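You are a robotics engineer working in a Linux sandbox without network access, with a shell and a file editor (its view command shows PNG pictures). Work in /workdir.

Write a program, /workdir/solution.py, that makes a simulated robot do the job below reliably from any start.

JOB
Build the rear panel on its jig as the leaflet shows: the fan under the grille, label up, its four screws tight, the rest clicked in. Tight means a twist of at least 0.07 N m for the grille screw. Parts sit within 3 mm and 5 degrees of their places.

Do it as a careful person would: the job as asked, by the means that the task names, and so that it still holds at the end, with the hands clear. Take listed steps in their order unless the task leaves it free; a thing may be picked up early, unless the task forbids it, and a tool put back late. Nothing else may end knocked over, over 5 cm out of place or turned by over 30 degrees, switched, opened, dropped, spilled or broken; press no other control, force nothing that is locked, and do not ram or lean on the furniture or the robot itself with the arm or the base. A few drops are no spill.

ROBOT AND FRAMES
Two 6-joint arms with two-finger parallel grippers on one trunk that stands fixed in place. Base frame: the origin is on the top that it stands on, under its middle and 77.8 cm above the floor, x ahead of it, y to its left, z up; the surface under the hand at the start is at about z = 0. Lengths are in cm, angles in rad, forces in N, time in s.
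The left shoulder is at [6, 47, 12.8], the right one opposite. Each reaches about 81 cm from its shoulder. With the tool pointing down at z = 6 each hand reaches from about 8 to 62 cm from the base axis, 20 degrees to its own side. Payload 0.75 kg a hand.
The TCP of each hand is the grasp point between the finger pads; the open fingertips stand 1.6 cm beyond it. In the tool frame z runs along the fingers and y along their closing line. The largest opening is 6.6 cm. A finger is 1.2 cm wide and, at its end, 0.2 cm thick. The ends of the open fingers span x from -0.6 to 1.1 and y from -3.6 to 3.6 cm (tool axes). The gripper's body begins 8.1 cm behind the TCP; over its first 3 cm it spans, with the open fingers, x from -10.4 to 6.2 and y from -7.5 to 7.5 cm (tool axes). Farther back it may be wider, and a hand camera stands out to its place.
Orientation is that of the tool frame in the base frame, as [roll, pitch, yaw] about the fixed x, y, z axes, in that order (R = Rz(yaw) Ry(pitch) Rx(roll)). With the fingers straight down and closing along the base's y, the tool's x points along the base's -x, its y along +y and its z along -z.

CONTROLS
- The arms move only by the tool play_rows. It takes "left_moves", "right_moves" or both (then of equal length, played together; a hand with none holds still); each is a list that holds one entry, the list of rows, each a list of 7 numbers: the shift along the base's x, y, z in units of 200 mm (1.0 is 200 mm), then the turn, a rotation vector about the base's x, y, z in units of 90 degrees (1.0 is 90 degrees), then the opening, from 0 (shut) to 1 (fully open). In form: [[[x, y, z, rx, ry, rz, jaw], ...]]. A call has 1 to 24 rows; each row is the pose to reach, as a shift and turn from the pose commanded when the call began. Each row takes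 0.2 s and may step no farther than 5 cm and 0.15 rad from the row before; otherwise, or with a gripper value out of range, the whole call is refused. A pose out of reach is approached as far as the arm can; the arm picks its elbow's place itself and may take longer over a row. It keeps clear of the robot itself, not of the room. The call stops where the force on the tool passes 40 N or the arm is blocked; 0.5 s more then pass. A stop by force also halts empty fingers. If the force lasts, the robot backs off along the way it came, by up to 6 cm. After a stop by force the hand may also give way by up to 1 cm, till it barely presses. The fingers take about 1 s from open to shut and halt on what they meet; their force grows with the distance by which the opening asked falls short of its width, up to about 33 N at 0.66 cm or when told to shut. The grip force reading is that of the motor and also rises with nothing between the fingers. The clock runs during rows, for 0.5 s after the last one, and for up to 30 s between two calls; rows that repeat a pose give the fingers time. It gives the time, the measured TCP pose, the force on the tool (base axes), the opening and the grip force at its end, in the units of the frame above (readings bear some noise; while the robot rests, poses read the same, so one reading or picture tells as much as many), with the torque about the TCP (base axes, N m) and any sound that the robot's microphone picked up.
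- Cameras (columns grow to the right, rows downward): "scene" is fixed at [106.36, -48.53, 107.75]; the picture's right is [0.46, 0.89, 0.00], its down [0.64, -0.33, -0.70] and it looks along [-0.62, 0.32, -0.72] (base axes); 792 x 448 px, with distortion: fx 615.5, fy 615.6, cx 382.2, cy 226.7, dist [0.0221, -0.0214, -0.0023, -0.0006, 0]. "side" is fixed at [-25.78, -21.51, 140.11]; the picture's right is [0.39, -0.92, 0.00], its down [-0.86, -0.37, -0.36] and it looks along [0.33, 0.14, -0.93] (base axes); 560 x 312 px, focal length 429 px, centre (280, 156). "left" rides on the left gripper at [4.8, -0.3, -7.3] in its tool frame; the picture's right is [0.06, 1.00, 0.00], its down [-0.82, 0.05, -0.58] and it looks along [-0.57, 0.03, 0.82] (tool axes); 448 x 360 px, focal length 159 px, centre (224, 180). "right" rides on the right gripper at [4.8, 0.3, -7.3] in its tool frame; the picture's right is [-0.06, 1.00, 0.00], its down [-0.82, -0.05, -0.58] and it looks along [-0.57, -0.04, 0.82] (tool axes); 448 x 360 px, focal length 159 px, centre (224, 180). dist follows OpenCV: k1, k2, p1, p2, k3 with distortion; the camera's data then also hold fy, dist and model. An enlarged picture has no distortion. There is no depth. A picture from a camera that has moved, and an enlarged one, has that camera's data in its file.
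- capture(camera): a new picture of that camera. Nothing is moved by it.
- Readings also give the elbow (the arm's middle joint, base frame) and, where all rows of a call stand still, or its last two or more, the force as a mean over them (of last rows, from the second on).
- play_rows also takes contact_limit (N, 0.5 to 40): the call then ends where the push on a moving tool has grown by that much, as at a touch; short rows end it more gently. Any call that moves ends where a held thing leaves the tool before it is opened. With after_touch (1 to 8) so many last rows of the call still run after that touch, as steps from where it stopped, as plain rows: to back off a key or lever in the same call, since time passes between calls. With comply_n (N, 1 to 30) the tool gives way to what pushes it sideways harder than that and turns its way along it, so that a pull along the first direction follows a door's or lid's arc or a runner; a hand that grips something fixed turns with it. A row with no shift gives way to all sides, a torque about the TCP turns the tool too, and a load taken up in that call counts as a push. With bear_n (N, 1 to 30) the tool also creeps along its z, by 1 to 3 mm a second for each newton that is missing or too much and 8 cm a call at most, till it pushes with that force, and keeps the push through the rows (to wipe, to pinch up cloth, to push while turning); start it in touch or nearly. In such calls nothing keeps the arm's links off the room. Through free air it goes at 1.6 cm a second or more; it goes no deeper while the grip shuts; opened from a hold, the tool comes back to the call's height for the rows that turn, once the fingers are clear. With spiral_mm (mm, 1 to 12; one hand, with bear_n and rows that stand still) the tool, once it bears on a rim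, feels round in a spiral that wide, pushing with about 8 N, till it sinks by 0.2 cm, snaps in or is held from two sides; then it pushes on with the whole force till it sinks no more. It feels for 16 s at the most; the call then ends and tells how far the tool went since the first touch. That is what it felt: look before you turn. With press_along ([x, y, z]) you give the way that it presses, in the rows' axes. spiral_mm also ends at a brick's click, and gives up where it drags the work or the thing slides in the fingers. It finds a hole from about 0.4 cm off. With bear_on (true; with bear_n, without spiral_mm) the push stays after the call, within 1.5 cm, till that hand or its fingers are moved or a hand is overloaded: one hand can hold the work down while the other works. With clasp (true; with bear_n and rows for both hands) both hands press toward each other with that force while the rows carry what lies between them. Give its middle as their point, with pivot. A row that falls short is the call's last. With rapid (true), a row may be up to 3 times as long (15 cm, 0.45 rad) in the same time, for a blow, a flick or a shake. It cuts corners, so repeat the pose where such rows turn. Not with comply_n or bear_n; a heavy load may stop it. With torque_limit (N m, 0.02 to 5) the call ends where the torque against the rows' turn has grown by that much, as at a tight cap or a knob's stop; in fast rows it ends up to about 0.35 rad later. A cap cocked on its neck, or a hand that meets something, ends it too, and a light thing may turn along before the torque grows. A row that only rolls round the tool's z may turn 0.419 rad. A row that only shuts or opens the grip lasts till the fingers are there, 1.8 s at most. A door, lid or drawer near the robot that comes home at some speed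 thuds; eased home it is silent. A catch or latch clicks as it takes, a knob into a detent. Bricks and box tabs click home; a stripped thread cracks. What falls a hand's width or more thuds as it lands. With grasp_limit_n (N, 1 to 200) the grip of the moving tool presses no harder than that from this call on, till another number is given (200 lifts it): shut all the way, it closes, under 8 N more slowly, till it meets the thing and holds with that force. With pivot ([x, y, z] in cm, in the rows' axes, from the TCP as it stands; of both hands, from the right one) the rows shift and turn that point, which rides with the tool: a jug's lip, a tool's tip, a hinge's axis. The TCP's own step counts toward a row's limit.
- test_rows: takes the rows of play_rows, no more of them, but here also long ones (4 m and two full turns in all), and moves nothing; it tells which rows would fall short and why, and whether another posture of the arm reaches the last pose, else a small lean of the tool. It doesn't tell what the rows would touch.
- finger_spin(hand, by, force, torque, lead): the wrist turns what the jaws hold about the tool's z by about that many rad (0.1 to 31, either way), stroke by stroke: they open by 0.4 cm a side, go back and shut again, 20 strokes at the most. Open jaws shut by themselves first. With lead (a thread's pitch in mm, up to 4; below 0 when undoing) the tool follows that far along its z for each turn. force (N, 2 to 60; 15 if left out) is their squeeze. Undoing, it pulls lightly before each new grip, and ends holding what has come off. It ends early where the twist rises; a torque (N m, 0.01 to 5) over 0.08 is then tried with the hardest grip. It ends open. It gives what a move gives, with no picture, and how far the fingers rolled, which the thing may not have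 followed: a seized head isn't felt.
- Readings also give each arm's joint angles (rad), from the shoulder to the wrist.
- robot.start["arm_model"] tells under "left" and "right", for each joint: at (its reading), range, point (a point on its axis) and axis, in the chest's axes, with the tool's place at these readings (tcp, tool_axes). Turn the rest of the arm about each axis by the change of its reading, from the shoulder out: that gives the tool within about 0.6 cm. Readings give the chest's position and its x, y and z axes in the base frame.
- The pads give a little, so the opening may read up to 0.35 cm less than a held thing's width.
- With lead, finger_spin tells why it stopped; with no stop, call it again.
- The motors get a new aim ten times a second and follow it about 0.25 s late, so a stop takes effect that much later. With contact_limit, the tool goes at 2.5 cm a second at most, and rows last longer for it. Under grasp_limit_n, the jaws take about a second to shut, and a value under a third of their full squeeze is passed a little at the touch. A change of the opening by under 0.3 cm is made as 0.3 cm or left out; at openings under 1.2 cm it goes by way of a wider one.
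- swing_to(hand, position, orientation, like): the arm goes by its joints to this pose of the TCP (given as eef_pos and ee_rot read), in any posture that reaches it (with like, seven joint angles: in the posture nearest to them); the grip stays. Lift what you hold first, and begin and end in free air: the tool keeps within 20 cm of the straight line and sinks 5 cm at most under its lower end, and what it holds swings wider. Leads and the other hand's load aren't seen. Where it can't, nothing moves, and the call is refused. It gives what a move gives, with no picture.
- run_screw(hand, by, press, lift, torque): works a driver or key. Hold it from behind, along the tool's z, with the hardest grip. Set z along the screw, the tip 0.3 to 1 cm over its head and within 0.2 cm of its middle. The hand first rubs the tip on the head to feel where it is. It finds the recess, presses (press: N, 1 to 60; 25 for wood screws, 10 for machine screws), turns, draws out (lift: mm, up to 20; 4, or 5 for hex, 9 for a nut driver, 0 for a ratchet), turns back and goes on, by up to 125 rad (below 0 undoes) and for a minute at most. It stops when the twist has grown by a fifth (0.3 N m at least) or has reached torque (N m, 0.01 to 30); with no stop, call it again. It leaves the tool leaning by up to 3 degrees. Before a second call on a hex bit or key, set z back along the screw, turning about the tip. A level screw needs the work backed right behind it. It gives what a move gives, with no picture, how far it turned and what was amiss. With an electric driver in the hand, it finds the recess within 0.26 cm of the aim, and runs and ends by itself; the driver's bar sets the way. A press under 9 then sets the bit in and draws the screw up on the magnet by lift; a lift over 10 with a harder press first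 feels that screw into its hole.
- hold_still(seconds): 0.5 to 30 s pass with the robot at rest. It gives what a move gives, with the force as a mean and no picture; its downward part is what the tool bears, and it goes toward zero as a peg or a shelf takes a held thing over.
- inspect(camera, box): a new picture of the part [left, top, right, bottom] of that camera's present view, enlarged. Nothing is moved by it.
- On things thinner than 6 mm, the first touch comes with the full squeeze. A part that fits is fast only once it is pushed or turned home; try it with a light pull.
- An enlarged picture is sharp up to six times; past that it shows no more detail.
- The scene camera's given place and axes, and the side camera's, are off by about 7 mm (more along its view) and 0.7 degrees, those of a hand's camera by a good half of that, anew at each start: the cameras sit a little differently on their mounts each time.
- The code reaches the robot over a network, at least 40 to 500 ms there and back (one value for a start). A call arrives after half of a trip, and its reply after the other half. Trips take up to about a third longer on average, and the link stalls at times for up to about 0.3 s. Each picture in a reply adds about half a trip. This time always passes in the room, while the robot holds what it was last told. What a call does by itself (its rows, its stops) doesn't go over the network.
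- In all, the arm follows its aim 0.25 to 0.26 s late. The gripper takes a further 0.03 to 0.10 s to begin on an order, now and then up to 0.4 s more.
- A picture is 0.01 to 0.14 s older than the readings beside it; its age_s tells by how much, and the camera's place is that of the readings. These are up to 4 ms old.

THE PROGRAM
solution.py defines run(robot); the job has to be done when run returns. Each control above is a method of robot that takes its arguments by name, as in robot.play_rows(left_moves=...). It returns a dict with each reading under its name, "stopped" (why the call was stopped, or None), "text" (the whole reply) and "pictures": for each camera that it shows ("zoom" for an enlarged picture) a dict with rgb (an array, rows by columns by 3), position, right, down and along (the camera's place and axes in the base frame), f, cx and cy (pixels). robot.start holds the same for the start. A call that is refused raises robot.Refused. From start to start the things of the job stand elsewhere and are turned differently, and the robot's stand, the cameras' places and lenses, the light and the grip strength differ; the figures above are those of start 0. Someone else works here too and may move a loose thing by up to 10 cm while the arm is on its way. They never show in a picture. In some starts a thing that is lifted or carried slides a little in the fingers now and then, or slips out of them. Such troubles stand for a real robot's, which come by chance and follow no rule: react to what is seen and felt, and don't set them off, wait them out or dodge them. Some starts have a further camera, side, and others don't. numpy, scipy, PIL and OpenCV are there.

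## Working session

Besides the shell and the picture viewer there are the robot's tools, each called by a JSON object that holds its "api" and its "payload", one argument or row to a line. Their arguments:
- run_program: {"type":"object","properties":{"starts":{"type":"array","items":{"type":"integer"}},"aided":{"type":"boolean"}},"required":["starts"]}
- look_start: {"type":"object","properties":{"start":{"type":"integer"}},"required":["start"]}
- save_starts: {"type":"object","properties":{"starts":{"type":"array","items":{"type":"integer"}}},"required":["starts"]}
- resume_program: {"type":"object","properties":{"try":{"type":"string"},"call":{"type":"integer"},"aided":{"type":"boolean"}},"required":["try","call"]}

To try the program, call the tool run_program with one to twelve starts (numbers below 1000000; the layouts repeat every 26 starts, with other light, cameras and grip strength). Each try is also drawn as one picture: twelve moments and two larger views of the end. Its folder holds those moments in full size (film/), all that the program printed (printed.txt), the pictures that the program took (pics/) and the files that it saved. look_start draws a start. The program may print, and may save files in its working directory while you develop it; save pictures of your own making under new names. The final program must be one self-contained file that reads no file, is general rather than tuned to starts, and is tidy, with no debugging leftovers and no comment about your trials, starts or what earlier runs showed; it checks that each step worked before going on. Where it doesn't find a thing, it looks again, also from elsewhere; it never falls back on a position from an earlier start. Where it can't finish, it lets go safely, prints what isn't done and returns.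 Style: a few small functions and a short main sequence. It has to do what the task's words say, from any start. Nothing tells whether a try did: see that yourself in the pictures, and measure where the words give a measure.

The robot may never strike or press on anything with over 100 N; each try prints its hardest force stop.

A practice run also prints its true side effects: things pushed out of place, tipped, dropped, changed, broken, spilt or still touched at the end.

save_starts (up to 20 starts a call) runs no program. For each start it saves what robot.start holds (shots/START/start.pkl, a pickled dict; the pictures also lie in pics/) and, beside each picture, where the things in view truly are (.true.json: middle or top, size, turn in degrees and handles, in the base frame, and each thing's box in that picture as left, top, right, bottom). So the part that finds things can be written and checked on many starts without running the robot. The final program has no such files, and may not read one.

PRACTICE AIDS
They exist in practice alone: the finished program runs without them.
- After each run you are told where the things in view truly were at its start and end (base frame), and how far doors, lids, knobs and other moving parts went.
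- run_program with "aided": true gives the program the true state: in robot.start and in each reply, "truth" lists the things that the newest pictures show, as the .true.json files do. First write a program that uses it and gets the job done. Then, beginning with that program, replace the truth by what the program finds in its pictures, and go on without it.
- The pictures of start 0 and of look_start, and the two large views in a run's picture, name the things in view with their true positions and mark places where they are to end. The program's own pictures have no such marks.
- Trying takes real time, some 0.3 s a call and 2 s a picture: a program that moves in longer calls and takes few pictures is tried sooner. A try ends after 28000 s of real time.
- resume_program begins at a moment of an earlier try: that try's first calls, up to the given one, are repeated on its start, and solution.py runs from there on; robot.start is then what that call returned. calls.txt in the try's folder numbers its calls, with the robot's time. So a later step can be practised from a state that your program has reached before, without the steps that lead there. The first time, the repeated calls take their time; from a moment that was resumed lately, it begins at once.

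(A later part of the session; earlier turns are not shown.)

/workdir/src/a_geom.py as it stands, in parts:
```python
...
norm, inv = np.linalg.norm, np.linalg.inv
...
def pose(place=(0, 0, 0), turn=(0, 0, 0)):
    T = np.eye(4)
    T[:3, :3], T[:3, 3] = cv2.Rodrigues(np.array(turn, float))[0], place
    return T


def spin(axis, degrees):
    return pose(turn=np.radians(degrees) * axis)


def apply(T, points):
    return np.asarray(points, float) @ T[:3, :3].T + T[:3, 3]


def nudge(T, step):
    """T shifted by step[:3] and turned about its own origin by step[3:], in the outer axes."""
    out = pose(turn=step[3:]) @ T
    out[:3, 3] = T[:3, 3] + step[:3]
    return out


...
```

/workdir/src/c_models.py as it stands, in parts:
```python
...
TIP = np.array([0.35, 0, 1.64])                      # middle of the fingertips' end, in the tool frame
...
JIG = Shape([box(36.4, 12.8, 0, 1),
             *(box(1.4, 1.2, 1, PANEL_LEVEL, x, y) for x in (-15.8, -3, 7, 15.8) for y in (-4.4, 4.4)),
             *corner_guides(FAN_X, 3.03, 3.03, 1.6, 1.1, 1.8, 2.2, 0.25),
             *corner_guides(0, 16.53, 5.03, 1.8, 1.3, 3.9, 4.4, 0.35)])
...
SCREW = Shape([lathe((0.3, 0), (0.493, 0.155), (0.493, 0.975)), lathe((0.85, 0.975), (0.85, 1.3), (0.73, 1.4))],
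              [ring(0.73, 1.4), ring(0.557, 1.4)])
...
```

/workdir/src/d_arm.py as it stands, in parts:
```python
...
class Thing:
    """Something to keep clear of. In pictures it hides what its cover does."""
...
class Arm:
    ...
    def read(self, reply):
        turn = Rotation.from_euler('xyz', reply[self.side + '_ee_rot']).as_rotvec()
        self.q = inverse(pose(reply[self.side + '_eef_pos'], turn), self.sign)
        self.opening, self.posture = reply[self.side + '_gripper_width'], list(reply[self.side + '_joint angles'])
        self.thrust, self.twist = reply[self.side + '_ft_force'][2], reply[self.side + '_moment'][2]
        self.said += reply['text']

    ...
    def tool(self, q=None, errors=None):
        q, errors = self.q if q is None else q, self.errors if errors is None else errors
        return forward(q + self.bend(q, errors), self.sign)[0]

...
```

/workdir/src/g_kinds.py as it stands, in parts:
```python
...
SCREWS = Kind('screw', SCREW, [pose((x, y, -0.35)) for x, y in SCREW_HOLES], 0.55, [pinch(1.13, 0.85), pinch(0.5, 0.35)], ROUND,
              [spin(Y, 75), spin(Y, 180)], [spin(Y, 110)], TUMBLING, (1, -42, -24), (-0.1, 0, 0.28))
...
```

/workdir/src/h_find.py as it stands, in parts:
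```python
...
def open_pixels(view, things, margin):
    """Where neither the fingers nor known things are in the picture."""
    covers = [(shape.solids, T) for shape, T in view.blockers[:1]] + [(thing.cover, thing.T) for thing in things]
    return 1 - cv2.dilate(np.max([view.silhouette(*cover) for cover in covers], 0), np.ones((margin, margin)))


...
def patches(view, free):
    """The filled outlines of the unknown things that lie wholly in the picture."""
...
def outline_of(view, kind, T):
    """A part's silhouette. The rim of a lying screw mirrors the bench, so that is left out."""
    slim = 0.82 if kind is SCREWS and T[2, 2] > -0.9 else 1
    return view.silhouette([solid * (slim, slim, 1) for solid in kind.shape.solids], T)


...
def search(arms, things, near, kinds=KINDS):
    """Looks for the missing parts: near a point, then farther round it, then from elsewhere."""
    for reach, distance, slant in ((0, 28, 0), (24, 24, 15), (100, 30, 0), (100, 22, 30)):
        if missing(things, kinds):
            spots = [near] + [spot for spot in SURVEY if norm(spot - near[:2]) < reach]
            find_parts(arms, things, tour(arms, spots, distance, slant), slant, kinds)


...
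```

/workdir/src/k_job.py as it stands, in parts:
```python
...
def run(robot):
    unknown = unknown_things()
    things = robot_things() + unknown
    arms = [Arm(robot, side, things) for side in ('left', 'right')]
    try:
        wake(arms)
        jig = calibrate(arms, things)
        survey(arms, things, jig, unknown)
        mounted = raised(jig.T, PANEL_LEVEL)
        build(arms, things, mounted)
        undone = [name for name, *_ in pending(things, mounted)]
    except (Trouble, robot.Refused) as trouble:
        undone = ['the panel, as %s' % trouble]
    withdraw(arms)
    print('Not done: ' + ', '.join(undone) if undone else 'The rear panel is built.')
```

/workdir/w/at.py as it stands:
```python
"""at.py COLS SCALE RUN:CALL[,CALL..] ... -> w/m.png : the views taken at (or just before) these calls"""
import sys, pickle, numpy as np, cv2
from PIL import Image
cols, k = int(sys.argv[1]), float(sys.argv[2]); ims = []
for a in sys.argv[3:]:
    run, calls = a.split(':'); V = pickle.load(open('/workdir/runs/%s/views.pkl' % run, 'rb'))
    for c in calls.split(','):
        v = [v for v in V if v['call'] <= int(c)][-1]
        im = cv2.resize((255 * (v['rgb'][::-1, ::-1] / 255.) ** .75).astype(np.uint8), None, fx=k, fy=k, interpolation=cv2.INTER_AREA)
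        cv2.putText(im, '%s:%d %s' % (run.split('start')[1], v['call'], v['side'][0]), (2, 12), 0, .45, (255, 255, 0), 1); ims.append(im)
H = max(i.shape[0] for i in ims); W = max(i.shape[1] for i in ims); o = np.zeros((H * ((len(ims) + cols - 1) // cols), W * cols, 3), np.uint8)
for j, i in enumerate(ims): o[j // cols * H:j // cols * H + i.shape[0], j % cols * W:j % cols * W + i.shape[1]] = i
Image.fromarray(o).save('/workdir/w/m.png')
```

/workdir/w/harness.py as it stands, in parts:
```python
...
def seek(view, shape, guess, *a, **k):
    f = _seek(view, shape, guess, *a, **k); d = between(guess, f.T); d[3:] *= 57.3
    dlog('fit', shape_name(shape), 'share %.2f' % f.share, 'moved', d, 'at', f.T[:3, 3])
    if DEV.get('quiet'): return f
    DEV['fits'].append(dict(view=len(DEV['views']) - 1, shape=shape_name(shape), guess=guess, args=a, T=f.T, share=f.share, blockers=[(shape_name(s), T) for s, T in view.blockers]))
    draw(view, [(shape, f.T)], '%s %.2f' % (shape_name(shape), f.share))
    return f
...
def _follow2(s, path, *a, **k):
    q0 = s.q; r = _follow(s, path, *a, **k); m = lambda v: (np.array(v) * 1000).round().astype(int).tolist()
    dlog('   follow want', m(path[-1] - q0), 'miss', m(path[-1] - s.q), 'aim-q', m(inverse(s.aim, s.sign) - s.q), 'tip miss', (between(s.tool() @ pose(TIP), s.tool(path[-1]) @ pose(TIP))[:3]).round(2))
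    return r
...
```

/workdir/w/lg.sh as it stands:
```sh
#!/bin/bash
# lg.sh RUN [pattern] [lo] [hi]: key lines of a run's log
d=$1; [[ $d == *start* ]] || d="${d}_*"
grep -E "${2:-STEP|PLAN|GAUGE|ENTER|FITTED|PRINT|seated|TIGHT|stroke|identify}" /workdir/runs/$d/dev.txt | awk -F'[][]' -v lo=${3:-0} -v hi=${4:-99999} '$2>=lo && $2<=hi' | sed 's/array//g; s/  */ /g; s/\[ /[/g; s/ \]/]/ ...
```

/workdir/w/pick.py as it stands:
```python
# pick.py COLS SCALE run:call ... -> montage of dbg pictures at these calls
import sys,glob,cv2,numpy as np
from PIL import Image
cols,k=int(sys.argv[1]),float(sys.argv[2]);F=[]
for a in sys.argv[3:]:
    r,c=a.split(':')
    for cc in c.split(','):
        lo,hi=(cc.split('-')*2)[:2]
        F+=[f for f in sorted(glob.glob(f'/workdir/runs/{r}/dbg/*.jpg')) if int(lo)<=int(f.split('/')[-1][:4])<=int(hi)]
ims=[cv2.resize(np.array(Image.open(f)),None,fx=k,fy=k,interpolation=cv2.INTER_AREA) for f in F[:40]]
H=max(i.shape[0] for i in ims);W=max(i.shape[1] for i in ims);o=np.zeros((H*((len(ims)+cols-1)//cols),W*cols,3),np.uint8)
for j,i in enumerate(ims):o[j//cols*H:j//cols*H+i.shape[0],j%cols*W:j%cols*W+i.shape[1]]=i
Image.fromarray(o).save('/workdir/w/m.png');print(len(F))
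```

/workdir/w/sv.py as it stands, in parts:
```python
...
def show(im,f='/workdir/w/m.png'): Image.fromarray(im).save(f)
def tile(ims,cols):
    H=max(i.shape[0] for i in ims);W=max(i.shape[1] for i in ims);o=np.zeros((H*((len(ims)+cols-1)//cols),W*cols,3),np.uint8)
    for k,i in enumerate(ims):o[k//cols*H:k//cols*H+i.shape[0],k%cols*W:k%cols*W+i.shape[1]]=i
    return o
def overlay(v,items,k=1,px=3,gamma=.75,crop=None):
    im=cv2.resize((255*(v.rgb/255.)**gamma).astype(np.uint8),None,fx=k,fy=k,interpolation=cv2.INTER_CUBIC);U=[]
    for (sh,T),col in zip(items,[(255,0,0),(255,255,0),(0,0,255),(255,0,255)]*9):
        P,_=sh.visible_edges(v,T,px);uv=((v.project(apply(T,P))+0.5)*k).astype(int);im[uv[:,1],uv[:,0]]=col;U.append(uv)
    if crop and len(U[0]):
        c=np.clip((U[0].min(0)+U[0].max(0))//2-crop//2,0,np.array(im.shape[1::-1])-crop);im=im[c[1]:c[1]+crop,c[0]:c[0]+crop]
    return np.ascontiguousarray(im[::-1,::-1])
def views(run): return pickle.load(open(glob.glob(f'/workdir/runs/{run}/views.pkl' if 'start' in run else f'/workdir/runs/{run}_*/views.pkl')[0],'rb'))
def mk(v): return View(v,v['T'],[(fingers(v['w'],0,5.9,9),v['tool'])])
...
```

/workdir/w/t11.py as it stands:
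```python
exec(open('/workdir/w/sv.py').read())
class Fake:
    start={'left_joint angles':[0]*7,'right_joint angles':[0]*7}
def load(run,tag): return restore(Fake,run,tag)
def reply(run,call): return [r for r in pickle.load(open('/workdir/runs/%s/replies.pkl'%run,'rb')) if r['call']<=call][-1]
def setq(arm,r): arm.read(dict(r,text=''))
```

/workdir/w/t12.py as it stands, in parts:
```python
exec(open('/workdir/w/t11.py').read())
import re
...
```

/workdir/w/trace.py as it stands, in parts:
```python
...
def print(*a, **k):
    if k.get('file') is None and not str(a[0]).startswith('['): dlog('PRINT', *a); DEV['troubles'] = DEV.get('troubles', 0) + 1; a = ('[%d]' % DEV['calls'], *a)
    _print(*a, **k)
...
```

View /workdir/w/m.png

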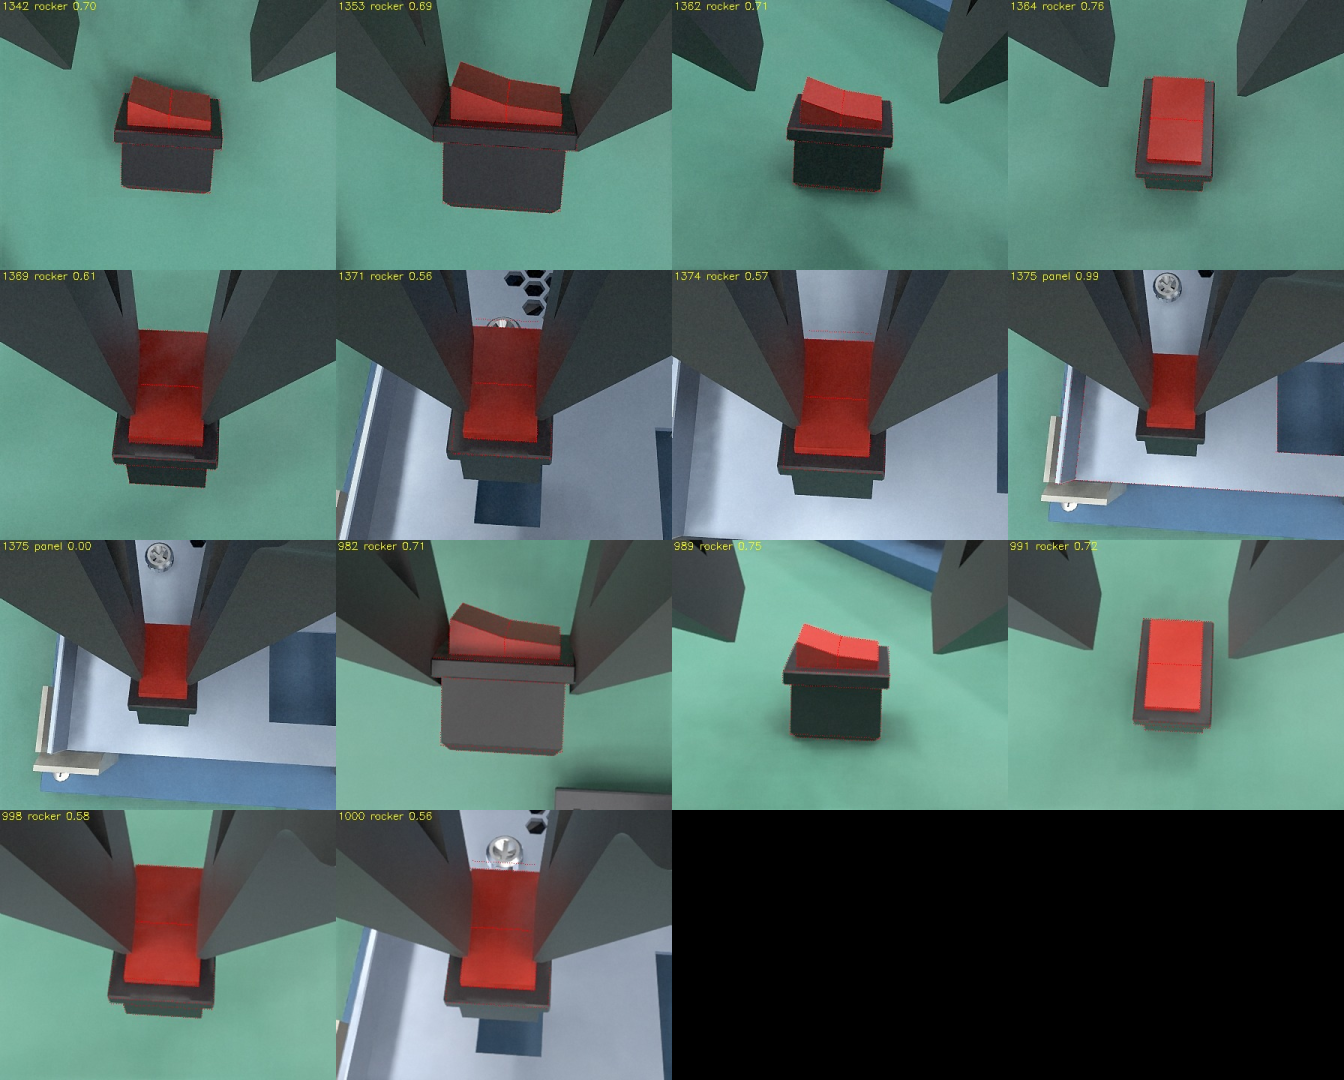

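```bash
cd /workdir && f(){ W=300 w/lg.sh 067_start$1 "PLAN|ENTER|GAUGE|first touch" $2 $3 | sed 's/change.*vs nominal//; s/ w [0-9.]* depth.*//; s/{.*first touch//; s/ENTER click_in//; s/GAUGE//' | cut -c1-100; }; echo 5; f 5 1020 1075; echo 1; f 1 1465 1510; echo 7; f 7 780 830; echo slot; W=120 w/lg.sh 067_start5 "PLAN|GAUGE|PRINT" 1425 1470 | sed 's/change.*vs nominal//'; grep -h -o "the left tool went.*\|the right tool went.*" runs/067_start5/dev.txt | head -0
```

```text
5
[1028]  False [0.01 0.08 0.06 2.47 0.46 1.59] [2.3, 3.0, 0.0] False
[1030]  grommet  [-0.02 -0.02 -0.2 0.9 -1.06 -1.78]
[1035]  grommet  [-0.02 -0.01 -0.21 0.83 -1.1 -2.08]
[1041] right {'right': 3, 'bear_n': 10, 'spiral_mm': 4, 'press_along': [0, 0, -1]} t 1827.6 [28.39, 
[1047]  False [-0.03 -0.01 0.1 2.05 -0.9 -0.5] [1.9, 5.3, 31.2] False
[1049]  grommet  [-0.06 -0.01 -0.23 0.79 -3.08 -2.11]
[1052]  grommet  [-0.06 -0.01 -0.23 0.45 -3.3 -2.21]
[1059] right : [0.02, -0.15, 0.02]
[1073]  False [0.05 0.06 0.18 1.89 0.1 0.7] [-2.6, -6.9, -2.4] False
[1075]  grommet  [-0.04 -0.01 -0.24 0.6 -2.31 -2.14]
1
[1466]  grommet  [-0.03 -0. -0.09 0.35 -2.29 -1.85]
[1468]  grommet  [-0.03 -0. -0.09 0.63 -2.33 -2.71]
[1480] right : [0.69, -0.76, -0.04]
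[1485]  False [0.68 -0.14 0.56 3.66 -0.32 0.49] [4.0, 9.3, 31.3] False
[1487]  grommet  [-0.03 0.04 -0.22 -1.6 -4.23 -4.27]
[1489]  grommet  [-0.03 0.05 -0.22 -1.91 -4.15 -4.86]
[1501] right : [-0.02, 0.05, -0.02]
[1507]  False [0.14 0.06 0.21 1.16 -0.51 -1.2] [5.3, 12.6, 36.7] False
[1509]  grommet  [-0.02 0.05 -0.22 -1.73 -3.83 -4.93]
7
[783]  inlet  [-0.02 -0.02 -0.02 0.35 -0.09 -0.12]
[786]  inlet  [-0.01 -0.01 0.29 -0.04 -0.27 -0.15]
[788]  inlet  [-0.01 -0.01 0.29 0.01 -0.24 -0.12]
[798] left {'left': 3, 'bear_n': 10, 'spiral_mm': 4, 'press_along': [0, 0, -1]} t 1543.6 [23.69, 22.
[801]  False [0.06 0.51 0.66 -1.61 -0.54 1.03] [-1.7, 4.0, 32.5] False
[803]  inlet  [-0.83 -0.05 -0.16 1.07 -22.57 0.56]
[806]  inlet  [-0.94 -0.05 -0.21 1. -25.59 0.57]
[814] left {'left': 3, 'bear_n': 10, 'spiral_mm': 4, 'press_along': [0, 0, -1]} t 1574.5 [23.54, 21.
[820]  False [-0.06 -0.1 0.05 -1.66 0.28 -0.13] [8.3, 3.9, 34.6] False
[822]  inlet  [-0.92 -0.05 -0.23 1.06 -25.43 0.54]
[824]  inlet  [-0.93 -0.05 -0.23 1.08 -25.48 0.54]
[828] left : [-0.09, -0.01, 0.01]
slot
[1428] GAUGE slot blank  [0.11 -0. -0.21 -0.58 -4.99 0.1] w 0.39 depth 
[1444] PLAN slot blank left from [22.1 29.3 0.8] to [25.7 -9.9 3.1] z 1.00 final True lean 20 20 w 0.47 0.1 s
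[1454] GAUGE slot blank  [-0.05 0.03 0.04 -0.66 -0.02 -0.25] w 0.3
[1454] PRINT fit slot blank 3: the slot blank cannot be put down as it is held
[1460] PLAN slot blank left from [10. 26. 0.8] to [25.7 -9.9 3.1] z 1.00 final True lean 20 20 w 0.47 0.1 s
[1467] GAUGE slot blank  [0.04 0.02 -0. -0.67 -0.46 -0.91] w 0.39 dept
[1467] PRINT fit slot blank 3: the slot blank cannot be put down as it is held
```

```bash
cd /workdir && W=230 w/lg.sh 067_start5 "play_rows|ENTER|PLAN|GAUGE" 1000 1048 | sed "s/{'right': \([0-9]*\)\(.*\)} t [0-9.]*/\1/; s/right //; s/change.*vs nominal//; s/the commanded pose is now.*//; s/(right hand)//" | cut -c1-150 | tail -32; python w/pick.py 5 0.6 067_start5:1005-1075 | cat
```

```text
[1013] 3 [28.26, -1.15, 6.02] F [-2.2, -4.5, -2.5] w 2.15 32.6 
[1014] 3 [28.31, -1.09, 6.23] F [-2.8, -5.2, -3.3] w 2.15 32.4 
[1015] 3 [28.42, -1.13, 5.29] F [0.9, 5.2, 4.1] w 2.15 32.8 stopped in row 3 : it sank and bears again, or is held from two sides; the 
[1017] 5 [28.4, -1.17, 5.37] F [1.3, 4.0, 9.3] w 2.15 32.2 
[1018] 3 [28.39, -1.15, 5.26] F [2.9, 6.0, 13.7] w 2.15 32.6 
[1019] 3 [28.39, -1.15, 5.25] F [-2.0, -0.7, 15.2] w 2.15 33.1 
[1020] 3 [28.39, -1.15, 5.24] F [3.8, 9.2, 27.6] w 2.15 33.4 
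[1021] 3 [28.39, -1.16, 5.24] F [0.0, 2.9, 27.1] w 2.15 33.2 
[1022] 3 [28.38, -1.15, 5.23] F [-1.6, 2.4, 29.7] w 2.15 32.7 
[1023] 3 [28.38, -1.14, 5.26] F [2.5, 4.2, 5.8] w 2.15 33.2 stopped in row 3 : the force on the tool passed its limit at 41 N (the readings are from a
[1025] 13 [28.37, -1.13, 5.28] F [2.6, 3.7, 4.2] w 2.15 33.4 stopped in row 13 : the force on the tool passed its limit at 40 N (the readings are from
[1027] 15 [28.36, -1.13, 5.27] F [2.0, 4.3, 4.5] w 2.15 33.3 stopped in row 12 : the force on the tool passed its limit at 40 N (the readings are from
[1028] ENTER click_in False [0.01 0.08 0.06 2.47 0.46 1.59] [2.3, 3.0, 0.0] False
[1029] 3 [28.33, -1.07, 6.89] F [-1.2, -0.3, -6.2] w 2.15 33.0 
[1030] GAUGE grommet  [-0.02 -0.02 -0.2 0.9 -1.06 -1.78] w 2.15 depth 9.59
[1031] 4 [28.38, -0.87, 6.76] F [-5.5, -12.1, -0.9] w 2.15 32.6 
[1032] 3 [28.41, -1.01, 6.45] F [1.7, 5.4, 0.4] w 2.15 32.9 
[1033] 3 [28.47, -0.86, 6.91] F [-2.9, -7.6, -2.2] w 2.15 33.1 
[1034] 3 [28.41, -1.01, 6.73] F [3.2, 6.2, 1.1] w 2.15 32.8 
[1035] GAUGE grommet  [-0.02 -0.01 -0.21 0.83 -1.1 -2.08] w 2.15 depth 9.58
[1037] 3 [28.4, -1.12, 5.82] F [-2.0, -3.0, 1.6] w 2.15 33.2 
[1038] 3 [28.45, -1.05, 5.89] F [-0.7, -2.0, -1.8] w 2.15 33.3 
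[1039] 3 [28.45, -1.0, 5.97] F [-2.6, -5.0, -4.1] w 2.15 33.1 
[1040] 3 [28.46, -1.01, 6.08] F [-3.0, -6.0, -3.6] w 2.15 33.3 
[1041] 3 [28.39, -1.08, 5.25] F [1.4, 5.2, 7.2] w 2.15 33.2 stopped in row 3 : it sank and bears again, or is held from two sides; the 
[1043] 5 [28.39, -1.08, 5.24] F [2.5, 3.8, 12.7] w 2.15 32.7 
[1044] 3 [28.39, -1.09, 5.23] F [-0.3, -0.8, 14.2] w 2.15 32.9 
[1045] 3 [28.39, -1.09, 5.22] F [1.3, 4.7, 23.1] w 2.15 32.7 
[1046] 3 [28.38, -1.09, 5.21] F [2.3, 6.4, 28.1] w 2.15 33.1 
[1047] 3 [28.38, -1.09, 5.21] F [1.9, 5.3, 31.2] w 2.15 32.8 
[1047] ENTER click_in False [-0.03 -0.01 0.1 2.05 -0.9 -0.5] [1.9, 5.3, 31.2] False
[1048] 3 [28.4, -1.14, 6.86] F [2.0, 4.2, -2.5] w 2.15 32.7 
12
```

```bash
cd /workdir && cat > w/t13.py <<'EOF'
import re,glob,sys,numpy as np
out={}
for f in sorted(glob.glob('/workdir/runs/%s_*/dev.txt'%sys.argv[1])):
    s=f.split('start')[1].split('/')[0]; n=0
    for l in open(f):
        if 'PLAN' in l: kind=l.split()[2]; n=0
        m=re.match(r"\[(\d+)\] play_rows.* t [\d.]+ (\[.*?\]) F (\[.*?\])",l)
        if m:
            p=np.array(eval(m[2])); F=eval(m[3])
            if 'bear_n' in l: p0=p; pb=prev; how=('S' if 'it sank' in l else 'N' if 'snap' in l.split('heard')[-1] and 'heard' in l else '.')+('!' if 'heard: snap' in l else ''); Fs=[]
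            elif 'p0' in dir(): Fs.append(F[2])
            prev=p
        if 'ENTER click_in' in l:
            v=np.array(re.search(r'\[([^\]]*)\]',l.split('click_in')[1])[1].split(),float); n+=1
            if n<=2: out.setdefault(kind,[]).append('%s%s%s h%.2f>%.2f d%.2f F%.0f'%(s,'+' if 'click_in True' in l else '-',how,v[2]+p0[2]-p[2],v[2],np.hypot(*(p0-pb)[:2]),max(Fs+[0])))
for k,v in out.items(): print(k,' | '.join(v))
EOF
python w/t13.py 067
```

```text
rocker 0+S! h-0.16>-0.16 d0.07 F0 | 1-. h0.89>0.88 d0.46 F35 | 1-S h0.99>0.70 d0.24 F34 | 1+S! h-0.02>-0.02 d0.06 F0 | 10+S h-0.02>-0.21 d0.17 F21 | 2-. h1.15>1.13 d0.10 F35 | 2+S h0.18>0.07 d0.13 F20 | 4-. h0.78>0.75 d0.75 F34 | 4-S h0.88>0.69 d0.25 F31 | 4+. h0.13>0.01 d0.14 F10 | 5+S h0.64>-0.19 d0.39 F17 | 7-. h1.16>1.11 d0.53 F38 | 7+S! h0.02>0.02 d0.04 F0 | 8+S! h0.03>0.03 d0.04 F0 | 9-S h0.77>0.73 d0.46 F37 | 9-. h0.58>0.57 d0.63 F33
inlet 0+S! h-0.09>-0.09 d0.04 F0 | 1+S! h0.00>-0.00 d0.07 F0 | 10+S h-0.05>-0.21 d0.21 F18 | 2+. h0.09>-0.04 d0.13 F16 | 4+S h0.00>-0.15 d0.06 F19 | 5+S h-0.01>-0.19 d0.19 F20 | 7-S h0.94>0.66 d0.52 F32 | 7-S h0.10>0.05 d0.03 F35 | 7+S h-0.02>-0.12 d0.05 F24 | 8+S! h-0.10>-0.10 d0.06 F0
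port 0+. h0.00>-0.12 d0.09 F22 | 1+. h0.11>-0.02 d0.34 F25 | 10+. h0.05>-0.15 d0.14 F24 | 2+S h0.10>-0.01 d0.03 F20 | 4+S! h0.05>0.05 d0.15 F0 | 5+. h0.08>-0.01 d0.05 F20 | 7+S h0.11>-0.03 d0.07 F25 | 8+S h0.07>-0.08 d0.02 F29
grommet 0+. h0.07>-0.05 d0.24 F21 | 0+. h0.09>0.01 d0.08 F19 | 1-S h0.11>-0.00 d0.06 F36 | 1-S h0.09>0.02 d0.04 F32 | 1+. h0.49>-0.10 d0.29 F27 | 1-. h0.84>0.84 d1.27 F0 | 1+. h0.12>-0.03 d0.08 F23 | 10+. h0.01>-0.06 d0.14 F19 | 10+S h0.10>-0.07 d0.14 F19 | 2+S h0.00>-0.15 d0.16 F27 | 2+. h0.11>-0.00 d0.19 F18 | 4+S h0.14>0.05 d0.05 F24 | 4+S h0.13>-0.07 d0.01 F28 | 5+S h0.24>0.10 d0.18 F23 | 5-S h0.08>0.06 d0.12 F30 | 5-S h0.14>0.10 d0.10 F31 | 5-S h-0.10>-0.18 d0.06 F36 | 5-. h0.20>0.12 d0.16 F39 | 5+. h0.09>-0.13 d0.08 F22 | 7+. h0.07>-0.03 d0.02 F23 | 7+. h0.18>0.04 d0.19 F17 | 8+. h0.06>0.00 d0.13 F24 | 8+. h0.12>-0.02 d0.12 F20
slot 0+S! h-0.05>-0.05 d0.05 F0 | 0+. h-0.04>-0.16 d0.10 F20 | 0+S! h-0.12>-0.12 d0.11 F0 | 0+. h-0.04>-0.14 d0.17 F18 | 1+S! h-0.02>-0.02 d0.01 F0 | 1+S! h-0.09>-0.09 d0.16 F0 | 1+S! h-0.08>-0.08 d0.11 F0 | 1+S! h-0.16>-0.16 d0.20 F0 | 10+S! h-0.02>-0.02 d0.09 F0 | 10-. h0.20>0.20 d0.52 F31 | 10-. h0.22>0.21 d0.34 F31 | 10+S! h0.02>0.02 d0.12 F0 | 10+. h0.04>-0.08 d0.12 F21 | 2-. h0.13>0.12 d0.35 F31 | 2+S h-0.19>-0.34 d0.09 F32 | 2+S h0.02>-0.13 d0.11 F20 | 2+. h0.13>-0.17 d0.16 F20 | 2-. h0.19>0.15 d0.41 F34 | 2+S! h-0.24>-0.24 d0.06 F0 | 4+. h0.04>-0.07 d0.06 F19 | 4+S! h-0.01>-0.01 d0.06 F0 | 4+S! h0.01>0.01 d0.07 F0 | 4-. h0.20>0.18 d0.58 F34 | 4+. h0.06>-0.01 d0.23 F15 | 5+S h0.01>-0.19 d0.03 F21 | 5+S h0.28>0.16 d0.12 F11 | 5+S! h-0.03>-0.03 d0.09 F0 | 5+S! h0.01>0.01 d0.03 F0 | 7+S! h0.00>-0.00 d0.06 F0 | 7+S! h-0.05>-0.05 d0.14 F0 | 7+S! h0.01>0.01 d0.08 F0 | 7+S! h0.00>0.00 d0.07 F0 | 8+S! h-0.04>-0.04 d0.04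 F0 | 8+S! h-0.03>-0.03 d0.05 F0 | 8+. h0.02>-0.10 d0.10 F21 | 8+. h-0.01>-0.12 d0.20 F23
```

```bash
cd /workdir && cat > w/c.sh <<'EOF'
#!/bin/bash
# c.sh RUN lo hi : compact call log
W=400 /workdir/w/lg.sh $1 "play_rows|PLAN|GAUGE|PRINT|ENTER|identify|SEATED|${4:-zzz}" $2 $3 | sed "s/\(left\|right\) {'[a-z]*': \([0-9]*\).*} t [0-9.]*/\2/; s/change.*vs nominal//; s/the commanded pose is now.*//; s/([a-z]* hand)//; s/stopped in row/stop/; s/, /,/g; s/(the readings.*//; s/area.*//" | cut -c1-${W:-120}
EOF
chmod +x w/c.sh; w/c.sh 067_start8 312 327 | cut -c1-110; echo; w/c.sh 067_start9 205 228 | sed -n '1,7p;$p' ; echo; w/c.sh 067_start10 250 268 | tail -7;  echo; w/c.sh 067_start10 612 629 | tail -12
```

```text
[312] 19 [27.46,46.62,31.24] F [1.9,-1.0,-3.9] w 6.61 0.0 
[314] 24 [31.88,-37.91,41.72] F [0.6,-0.9,4.3] w 1.48 0.1 
[315] 22 [16.28,-15.25,3.92] F [-0.4,1.6,4.1] w 1.48 0.1 
[316] identify 0.86 ('screw',([18.68,-13.16,0.7]),([0.,0.,-1.])) 
[317] 4 [17.35,-14.73,2.84] F [-1.9,0.9,3.9] w 1.48 0.0 
[318] 3 [17.23,-14.86,2.7] F [0.5,3.8,-3.5] w 1.48 0.2 
[319] 4 [18.13,-14.46,1.77] F [-1.1,-4.8,2.5] w 1.48 0.0 
[320] 3 [18.3,-14.33,1.7] F [-1.6,4.4,-3.7] w 1.48 0.1 
[321] 3 [18.23,-14.31,1.77] F [1.3,0.2,-0.8] w 1.48 0.1 
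[322] 3 [18.23,-14.3,1.78] F [-0.2,2.7,-2.7] w 1.48 0.1 
[323] 3 [18.25,-14.55,1.76] F [1.2,-2.7,-2.6] w 1.48 0.0 
[324] 3 [18.22,-14.44,1.78] F [-2.0,0.3,-2.5] w 1.48 0.1 
[325] 3 [18.23,-14.42,1.79] F [1.1,-0.3,-2.7] w 0.0 26.0 
[326] 3 [18.22,-14.39,1.82] F [-0.5,-1.2,-2.2] w 1.51 0.0 
[327] 4 [16.04,-15.06,4.12] F [0.9,6.4,-4.5] w 1.51 0.1 
[327] PRINT fit screw 2: the screw is not where it was

[205] 3 [20.55,2.31,7.31] F [-2.2,6.9,-2.1] w 0.11 33.3 
[206] GAUGE panel  [-0.01 0.01 0.04 0.51 -0.06 0.13] w 0.11 depth 9.95
[208] 3 [20.7,2.31,7.01] F [2.1,-5.7,-1.6] w 0.11 33.1 
[209] 3 [20.64,2.27,6.92] F [-1.6,3.7,-1.5] w 0.11 33.1 
[210] 5 [20.72,2.31,5.65] F [0.5,-2.3,1.0] w 0.11 33.1 
[210] ENTER lay_in True [0.05 -0.02 0.05 -0.16 0.03 -0.06] [0.5,-2.3,1.0] False
[211] 3 [20.71,2.3,5.6] F [1.2,-2.2,0.3] w 1.22 0.2 
[228] PLAN screw left from [32.1 2.6 0.7] to [38.3 8.6 0.8] z -0.34 final False lean 24 46 w 0.35 3.4 s

[262] 3 [34.48,-6.62,2.09] F [-8.4,-10.3,-0.1] w 2.41 0.0 
[263] 3 [34.54,-6.52,1.8] F [-4.2,-5.1,-0.2] w 2.41 0.0 
[264] 3 [34.45,-6.63,1.79] F [3.0,5.0,-0.2] w 2.41 0.0 
[265] 3 [34.82,-6.57,2.15] F [-0.2,-0.5,0.1] w 0.0 22.5 stop 3 : the held thing left the tool; 
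[267] 3 [34.86,-6.55,2.18] F [-3.8,-3.1,-2.4] w 2.41 0.1 
[268] 4 [35.97,-6.62,5.26] F [-0.8,0.0,-5.6] w 2.41 0.0 
[268] PRINT fit screw 1: the screw is not where it was

[619] 14 [23.7,8.01,5.41] F [2.2,6.3,1.2] w 1.69 0.1 
[620] 3 [23.69,7.89,4.97] F [0.4,-1.2,-1.3] w 1.69 0.1 
[621] 3 [23.59,7.79,4.98] F [-5.6,-18.0,-1.0] w 1.69 0.1 
[622] 3 [23.67,7.87,5.0] F [-0.2,2.2,-0.2] w 1.69 0.1 
[623] 3 [23.73,8.1,5.33] F [2.6,11.0,2.2] w 1.69 0.1 
[624] 3 [23.74,8.12,5.75] F [-0.6,-0.3,1.8] w 1.69 0.0 
[625] 3 [23.83,8.04,4.98] F [-3.3,-12.3,1.0] w 1.69 0.1 
[626] 3 [23.74,8.14,5.82] F [-4.0,-15.2,-1.8] w 1.69 0.0 
[627] 3 [23.77,8.1,4.95] F [6.2,19.5,1.2] w 1.7 0.0 
[628] 3 [23.8,8.23,5.49] F [0.0,-0.2,0.2] w 1.69 0.0 
[629] 3 [23.8,8.03,5.01] F [4.1,12.2,-1.6] w 1.69 0.0 
[629] PRINT tighten screw 1: the right hand does not get to its place
```

```bash
cd /workdir && W=150 w/lg.sh 067_start10 "follow want" 570 629 | sed 's/follow want//; s/, /,/g' | tail -13; w/c.sh 067_start9 212 228 | sed -n '1,9p'| cut -c1-100; python w/pick.py 5 0.6 067_start8:316,417 067_start9:212-228 067_start10:251 067_start11:222
```

```text
[613]  [0,0,6,3,0,-8] miss [0,-1,12,-1,-10,4] aim-q [-1,-24,-5,2,2,4] tip miss [0.04 -0.04 -0.3]
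[614]  [0,0,10,-2,-9,4] miss [0,4,3,2,-4,-3] aim-q [0,-19,-9,2,3,2] tip miss [-0.05 0.01 -0.32]
[615]  [0,0,10,2,-9,-3] miss [1,1,-3,0,4,0] aim-q [0,-22,-14,3,9,2] tip miss [-0.04 -0.01 0.05]
[620]  [0,0,14,-2,-9,-8] miss [-1,13,-27,1,19,-3] aim-q [-1,-9,-39,1,26,-1] tip miss [0.02 0.03 0.04]
[621]  [0,28,-56,0,40,-2] miss [1,12,-23,-5,9,-2] aim-q [0,12,-53,-3,28,-1] tip miss [0.12 0.15 0.03]
[622]  [0,0,0,-4,-9,-3] miss [0,1,-1,-1,-4,-1] aim-q [-1,-18,-29,0,12,-1] tip miss [0.05 0.07 -0.02]
[623]  [0,0,0,0,-4,0] miss [0,-3,16,0,-6,-2] aim-q [-1,-22,-12,2,7,-1] tip miss [-0.04 -0.17 -0.34]
[624]  [0,0,11,-2,-2,-3] miss [0,2,21,-2,-11,5] aim-q [0,-17,0,-2,-1,4] tip miss [-0.03 -0.2 -0.75]
[625]  [2,14,-2,-7,5,7] miss [1,-16,30,1,-16,8] aim-q [3,-10,-3,0,3,11] tip miss [-0.13 -0.07 0.04]
[626]  [0,0,0,4,4,6] miss [-1,-9,45,0,-29,-2] aim-q [0,-32,26,3,-17,5] tip miss [-0.03 -0.16 -0.85]
[627]  [1,-25,76,-3,-50,-1] miss [1,-7,12,-3,-1,1] aim-q [4,-54,1,-3,0,4] tip miss [-0.07 -0.14 0.06]
[628]  [0,0,-2,0,9,0] miss [-1,-3,22,2,-5,0] aim-q [-1,-29,-3,3,0,5] tip miss [-0.08 -0.28 -0.48]
[629]  [0,-11,37,0,-16,1] miss [0,-6,11,5,-3,0] aim-q [3,-56,7,3,-4,6] tip miss [-0.11 -0.07 0.01]
[212] 4 [20.75,2.21,8.63] F [-0.7,-0.1,-5.1] w 1.22 0.1 
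[213] SEATED panel [0.01 -0.03 -0.07 -0.24 -0.57 -0.13] ([25.8,3.0,4.3],-90.0,0)
[213] PLAN screw left from [32.8 3.5 0.7] to [12. -0.7 0.8] z -0.34 final False lean 54 16 w 0.35 9.
[214] 21 [35.52,5.68,3.61] F [1.5,-1.1,2.9] w 1.52 0.0 
[215] identify 0.72 ('screw',([32.06,2.62,0.7]),([0.,0.,-1.])) 
[216] 6 [33.64,4.33,2.57] F [8.6,-6.1,-4.8] w 1.52 0.0 
[217] 3 [33.53,4.23,2.79] F [-1.6,1.3,-1.9] w 1.52 0.0 
[218] 4 [33.39,3.39,2.56] F [-1.1,8.5,7.7] w 1.56 1.1 
[219] 3 [33.39,3.33,2.57] F [-5.6,10.4,7.1] w 1.56 1.2 
6
```

View /workdir/w/m.png

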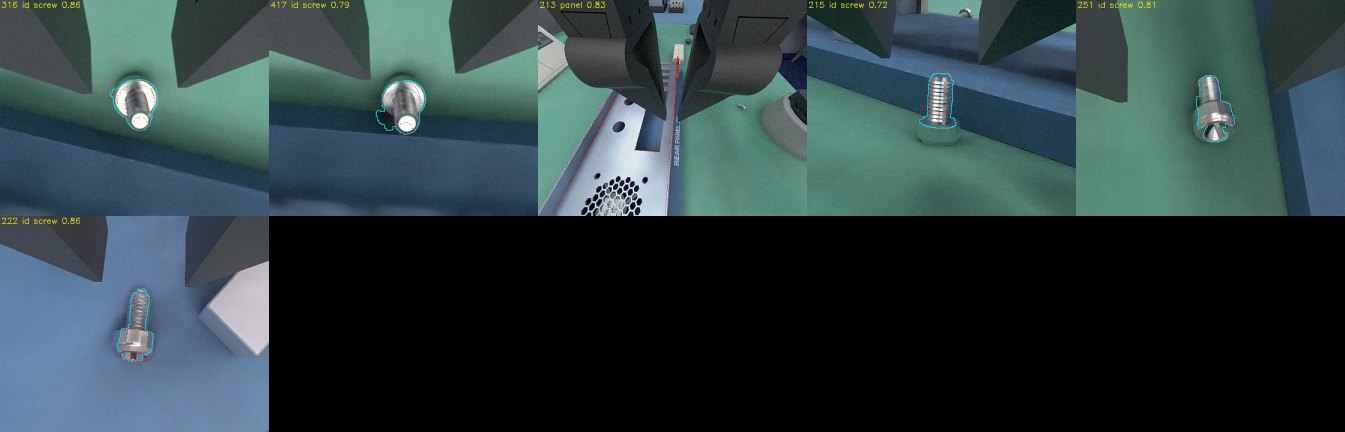

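```bash
cd /workdir && cat > w/t14.py <<'EOF'
exec(open('/workdir/w/t11.py').read())
for run,side,c,cv,P in (('067_start8',1,324,316,(18.68,-13.16,0.9)),('067_start8',1,430,417,None),('067_start10',1,264,251,None)):
    arms,things,jig=load(run,'end'); arm=arms[side]; setq(arm,reply(run,c)); T=arm.tool()
    v=[v for v in views(run) if v['call']==cv][0]; ts=[t for t in v['truth'] if 'grille' in t['name']]; tp=apply(T,TIP)
    t=min(ts,key=lambda t:norm(t['centre']-tp)); tj=[t for t in views(run)[-1]['truth'] if t['name']=='rear panel'][0]; off=jig.T[:3,3]-tj['centre']; off[2]=0
    print(run,'tip',tp,'z',T[:3,2],'x',T[:3,0],'truth+off',t['centre']+off,t['tilt'],'in tool',apply(inv(T),t['centre']+off)-TIP, 'off',off)
EOF
python w/t14.py; w/c.sh 067_start8 415 436 | cut -c1-100 | sed -n '2p;14,30p'; w/c.sh 067_start10 249 262 | cut -c1-100 | head -8
```

```text
[1403] 067_start8 tip [ 18.77 -13.16   0.65] z [ 0.68  0.3  -0.67] x [0.61 0.27 0.74] truth+off [ 18.52 -13.1    0.7 ] 180 in tool [-0.11 -0.16 -0.19] off [0.32 0.2  0.  ]
[1403] 067_start8 tip [ 19.54 -12.99   0.78] z [ 0.74  0.08 -0.67] x [0.66 0.07 0.75] truth+off [ 19.22 -13.     0.7 ] 180 in tool [-0.27 -0.03 -0.18] off [0.32 0.2  0.  ]
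[1475] 067_start10 tip [33.88 -5.2   0.5 ] z [-0.28 -0.03 -0.96] x [-0.02  1.   -0.02] truth+off [33.72 -5.51  0.4 ] 75 in tool [-0.3  -0.13  0.15] off [0.02 0.49 0.  ]
[416] 19 [16.39,-14.39,3.66] F [-0.2,2.1,3.0] w 1.48 0.0 
[428] 3 [18.73,-13.96,1.9] F [-5.1,-8.2,12.7] w 1.57 2.9 
[429] 3 [18.73,-13.96,1.89] F [-5.9,-9.2,14.5] w 1.57 3.4 
[430] 3 [18.73,-13.96,1.9] F [-2.8,-6.8,14.4] w 1.57 2.5 
[431] 3 [18.61,-13.98,1.73] F [-1.1,-2.2,-0.2] w 0.76 32.7 
[432] 3 [18.61,-13.93,1.77] F [0.9,-4.6,1.3] w 1.46 0.0 
[433] 4 [16.29,-13.97,3.89] F [2.0,-1.4,-4.7] w 1.46 0.0 
[433] PRINT fit screw 3: the screw is not where it was
[434] 13 [17.36,-12.81,19.88] F [0.1,0.2,-4.7] w 1.46 0.0 
[436] 24 [28.69,-43.74,30.88] F [6.5,0.8,3.5] w 6.58 0.1 
[249] identify 0.76 ('screw',([33.89,-5.37,0.38]),([0. ,0.97,0.26])) 
[249] PLAN none screw [33.89 -5.37 0.38]
[250] 8 [35.53,-6.26,4.11] F [-10.2,-11.4,-1.0] w 2.41 0.1 
[251] identify 0.81 ('screw',([33.86,-5.47,0.38]),([0. ,0.97,0.26])) 
[252] 3 [35.0,-6.66,2.62] F [10.3,12.1,-0.7] w 2.41 0.0 
[253] 3 [34.82,-6.63,2.64] F [10.7,12.1,-1.2] w 2.41 0.0 
[254] 3 [34.78,-6.63,2.83] F [10.5,12.5,-1.3] w 2.41 0.0 
[255] 3 [34.86,-6.52,3.03] F [-3.8,-4.4,-3.6] w 2.41 0.0 
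```

```bash
cd /workdir
cat > w/t15.py <<'EOF'
exec(open('/workdir/w/t11.py').read())
import re
data=[]
for d in sorted(glob.glob('/workdir/runs/067_*')):
    run=d.split('/')[-1]; V=views(run); arms,things,jig=load(run,'end'); tj=[t for v in V for t in v['truth'] if t['name']=='rear panel' and t['centre'][2]>4.2]
    off=jig.T[:3,3]-tj[-1]['centre']; off[2]=0
    for v in V:
        if v['tag']!='work' or v['f']<500 or not 1.3<v['w']<2.6: continue
        tp=apply(v['tool'],TIP+3*Z); ts=[t for t in v['truth'] if 'grille' in t['name'] and t['centre'][2]<2 and norm(t['centre']+off-tp)<1.3]
        if ts: data.append((run,v,ts[0],off,[(t.shape,t.T) for t in things if t.shape is JIG]))
pickle.dump([(a,b,c,d,e[0][1]) for a,b,c,d,e in data],open('/workdir/w/screwviews.pkl','wb')); print(len(data))
EOF
python w/t15.py; cat > w/t16.py <<'EOF'
exec(open('/workdir/w/t11.py').read())
identify=_identify
ims=[];rng=np.random.default_rng(1)
for run,v,t,off,jT in pickle.load(open('/workdir/w/screwviews.pkl','rb')):
    view=mk(v); view.blockers.append((JIG,jT)); rest=SCREWS.rests[int(t['tilt']>120)]; c=t['centre']+off; z0=1.0*(c[2]>1.2)
    G=[pose((*c[:2],z0))@spin(Z,a)@rest for a in range(0,360,10)]
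    free=open_pixels(view,[],5); near=[p for p in patches(view,free) if (p&outline_of(view,SCREWS,G[0])).any()]
    sure,T,_=identify(view,max(near,key=np.sum),free,[SCREWS],[Thing(JIG,jT)]) if near else (0,None,None)
    g=min(G,key=lambda g:norm(g[:3,2]-T[:3,2])) if T is not None else G[0]
    fs=[seek(view,SCREW,nudge(g,rng.normal(size=6)*(.12,.12,.03,0,0,.1)),(0.2,0.2,0.05,0.01,0.01,0.15)) for _ in range(2)]
    wrong=seek(view,SCREW,pose(apply(v['tool'],1.3*Y)-v['tool'][:3,3])@g,(0.2,0.2,0.05,0.01,0.01,0.15))
    e=lambda T:norm(apply(T,SCREW.middle)[:2]-c[:2])
    r=(sure,e(T) if T is not None else 9,fs[0].share,e(fs[0].T),fs[1].share,e(fs[1].T),norm(fs[0].T[:3,3]-fs[1].T[:3,3]),wrong.share); ims.append((r,run[9:],v['call'],overlay(view,[(SCREW,fs[0].T)],crop=200)))
R=np.array([i[0] for i in ims]); print(np.percentile(R,[0,5,25,50,75,95,100],axis=0))
for r,run,c,_ in ims:
    if max(r[1],r[3],r[5])>.33 or min(r[2],r[4])<.5: print(run,c,np.array(r))
ims.sort(key=lambda i:i[0][2]); show(tile([i[3] for i in ims[:14]],7))
EOF
python w/t16.py | sed 's/^\[[0-9]*\] //'
```

```text
[1442] 163
[[0.   0.   0.   0.02 0.37 0.02 0.   0.  ]
 [0.73 0.02 0.45 0.03 0.46 0.03 0.   0.07]
 [0.79 0.06 0.52 0.07 0.52 0.07 0.02 0.11]
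 [0.82 0.12 0.58 0.11 0.58 0.12 0.04 0.15]
 [0.86 0.18 0.64 0.17 0.64 0.17 0.07 0.19]
 [0.88 0.31 0.72 0.3  0.72 0.3  0.2  0.25]
 [0.91 9.   0.78 0.54 0.95 0.58 0.31 0.61]]
0 203 [0.76 0.01 0.45 0.12 0.47 0.12 0.   0.14]
0 216 [0.76 0.07 0.42 0.12 0.43 0.11 0.03 0.09]
0 472 [0.81 0.15 0.44 0.11 0.44 0.1  0.14 0.17]
0 486 [0.84 0.03 0.5  0.08 0.55 0.05 0.16 0.13]
1 212 [0.82 0.09 0.38 0.15 0.37 0.06 0.19 0.17]
1 288 [0.81 0.01 0.47 0.05 0.46 0.05 0.02 0.13]
1 356 [0.82 0.04 0.49 0.03 0.48 0.06 0.07 0.12]
1 501 [0.86 0.09 0.48 0.06 0.54 0.07 0.03 0.21]
10 363 [0.85 0.34 0.66 0.3  0.66 0.3  0.01 0.19]
10 377 [0.83 0.16 0.5  0.21 0.54 0.18 0.06 0.07]
10 432 [0.86 0.54 0.46 0.54 0.51 0.58 0.23 0.26]
10 447 [0.84 0.29 0.7  0.36 0.68 0.34 0.05 0.09]
10 450 [0.84 0.44 0.45 0.44 0.47 0.44 0.07 0.27]
10 497 [0.77 0.41 0.52 0.39 0.46 0.24 0.24 0.09]
11 292 [0.   9.   0.   0.24 0.95 0.11 0.2  0.  ]
2 233 [0.83 0.02 0.48 0.03 0.39 0.13 0.25 0.13]
2 309 [0.77 0.09 0.5  0.12 0.68 0.13 0.08 0.12]
2 339 [0.84 0.08 0.5  0.06 0.51 0.05 0.05 0.11]
2 368 [0.77 0.   0.5  0.15 0.5  0.14 0.29 0.12]
2 385 [0.83 0.08 0.49 0.14 0.5  0.13 0.04 0.2 ]
3 254 [0.82 0.01 0.46 0.09 0.49 0.08 0.08 0.15]
4 156 [0.82 0.07 0.67 0.12 0.38 0.11 0.2  0.22]
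4 182 [0.84 0.19 0.37 0.02 0.48 0.3  0.31 0.11]
4 209 [0.84 0.27 0.51 0.29 0.48 0.28 0.03 0.05]
4 272 [0.81 0.24 0.46 0.14 0.47 0.15 0.06 0.11]
6 268 [0.83 0.19 0.36 0.08 0.49 0.15 0.07 0.21]
6 315 [0.85 0.07 0.49 0.09 0.5  0.09 0.06 0.17]
6 465 [0.8  0.24 0.5  0.44 0.51 0.44 0.07 0.21]
6 620 [0.8  0.26 0.53 0.28 0.49 0.47 0.2  0.21]
7 163 [0.81 0.04 0.47 0.11 0.44 0.11 0.03 0.14]
7 259 [0.79 0.16 0.42 0.12 0.41 0.05 0.13 0.23]
8 186 [0.81 0.14 0.46 0.27 0.52 0.26 0.02 0.1 ]
8 204 [0.78 0.17 0.49 0.17 0.54 0.16 0.03 0.1 ]
8 286 [0.75 0.07 0.55 0.1  0.48 0.13 0.09 0.19]
8 340 [0.   9.   0.64 0.13 0.68 0.26 0.14 0.14]
8 447 [0.65 0.28 0.44 0.04 0.48 0.03 0.02 0.12]
8 476 [0.7  0.39 0.78 0.18 0.8  0.19 0.02 0.1 ]
9 215 [0.72 1.16 0.64 0.05 0.67 0.15 0.11 0.11]
9 349 [0.79 0.01 0.5  0.13 0.45 0.14 0.09 0.13]
```

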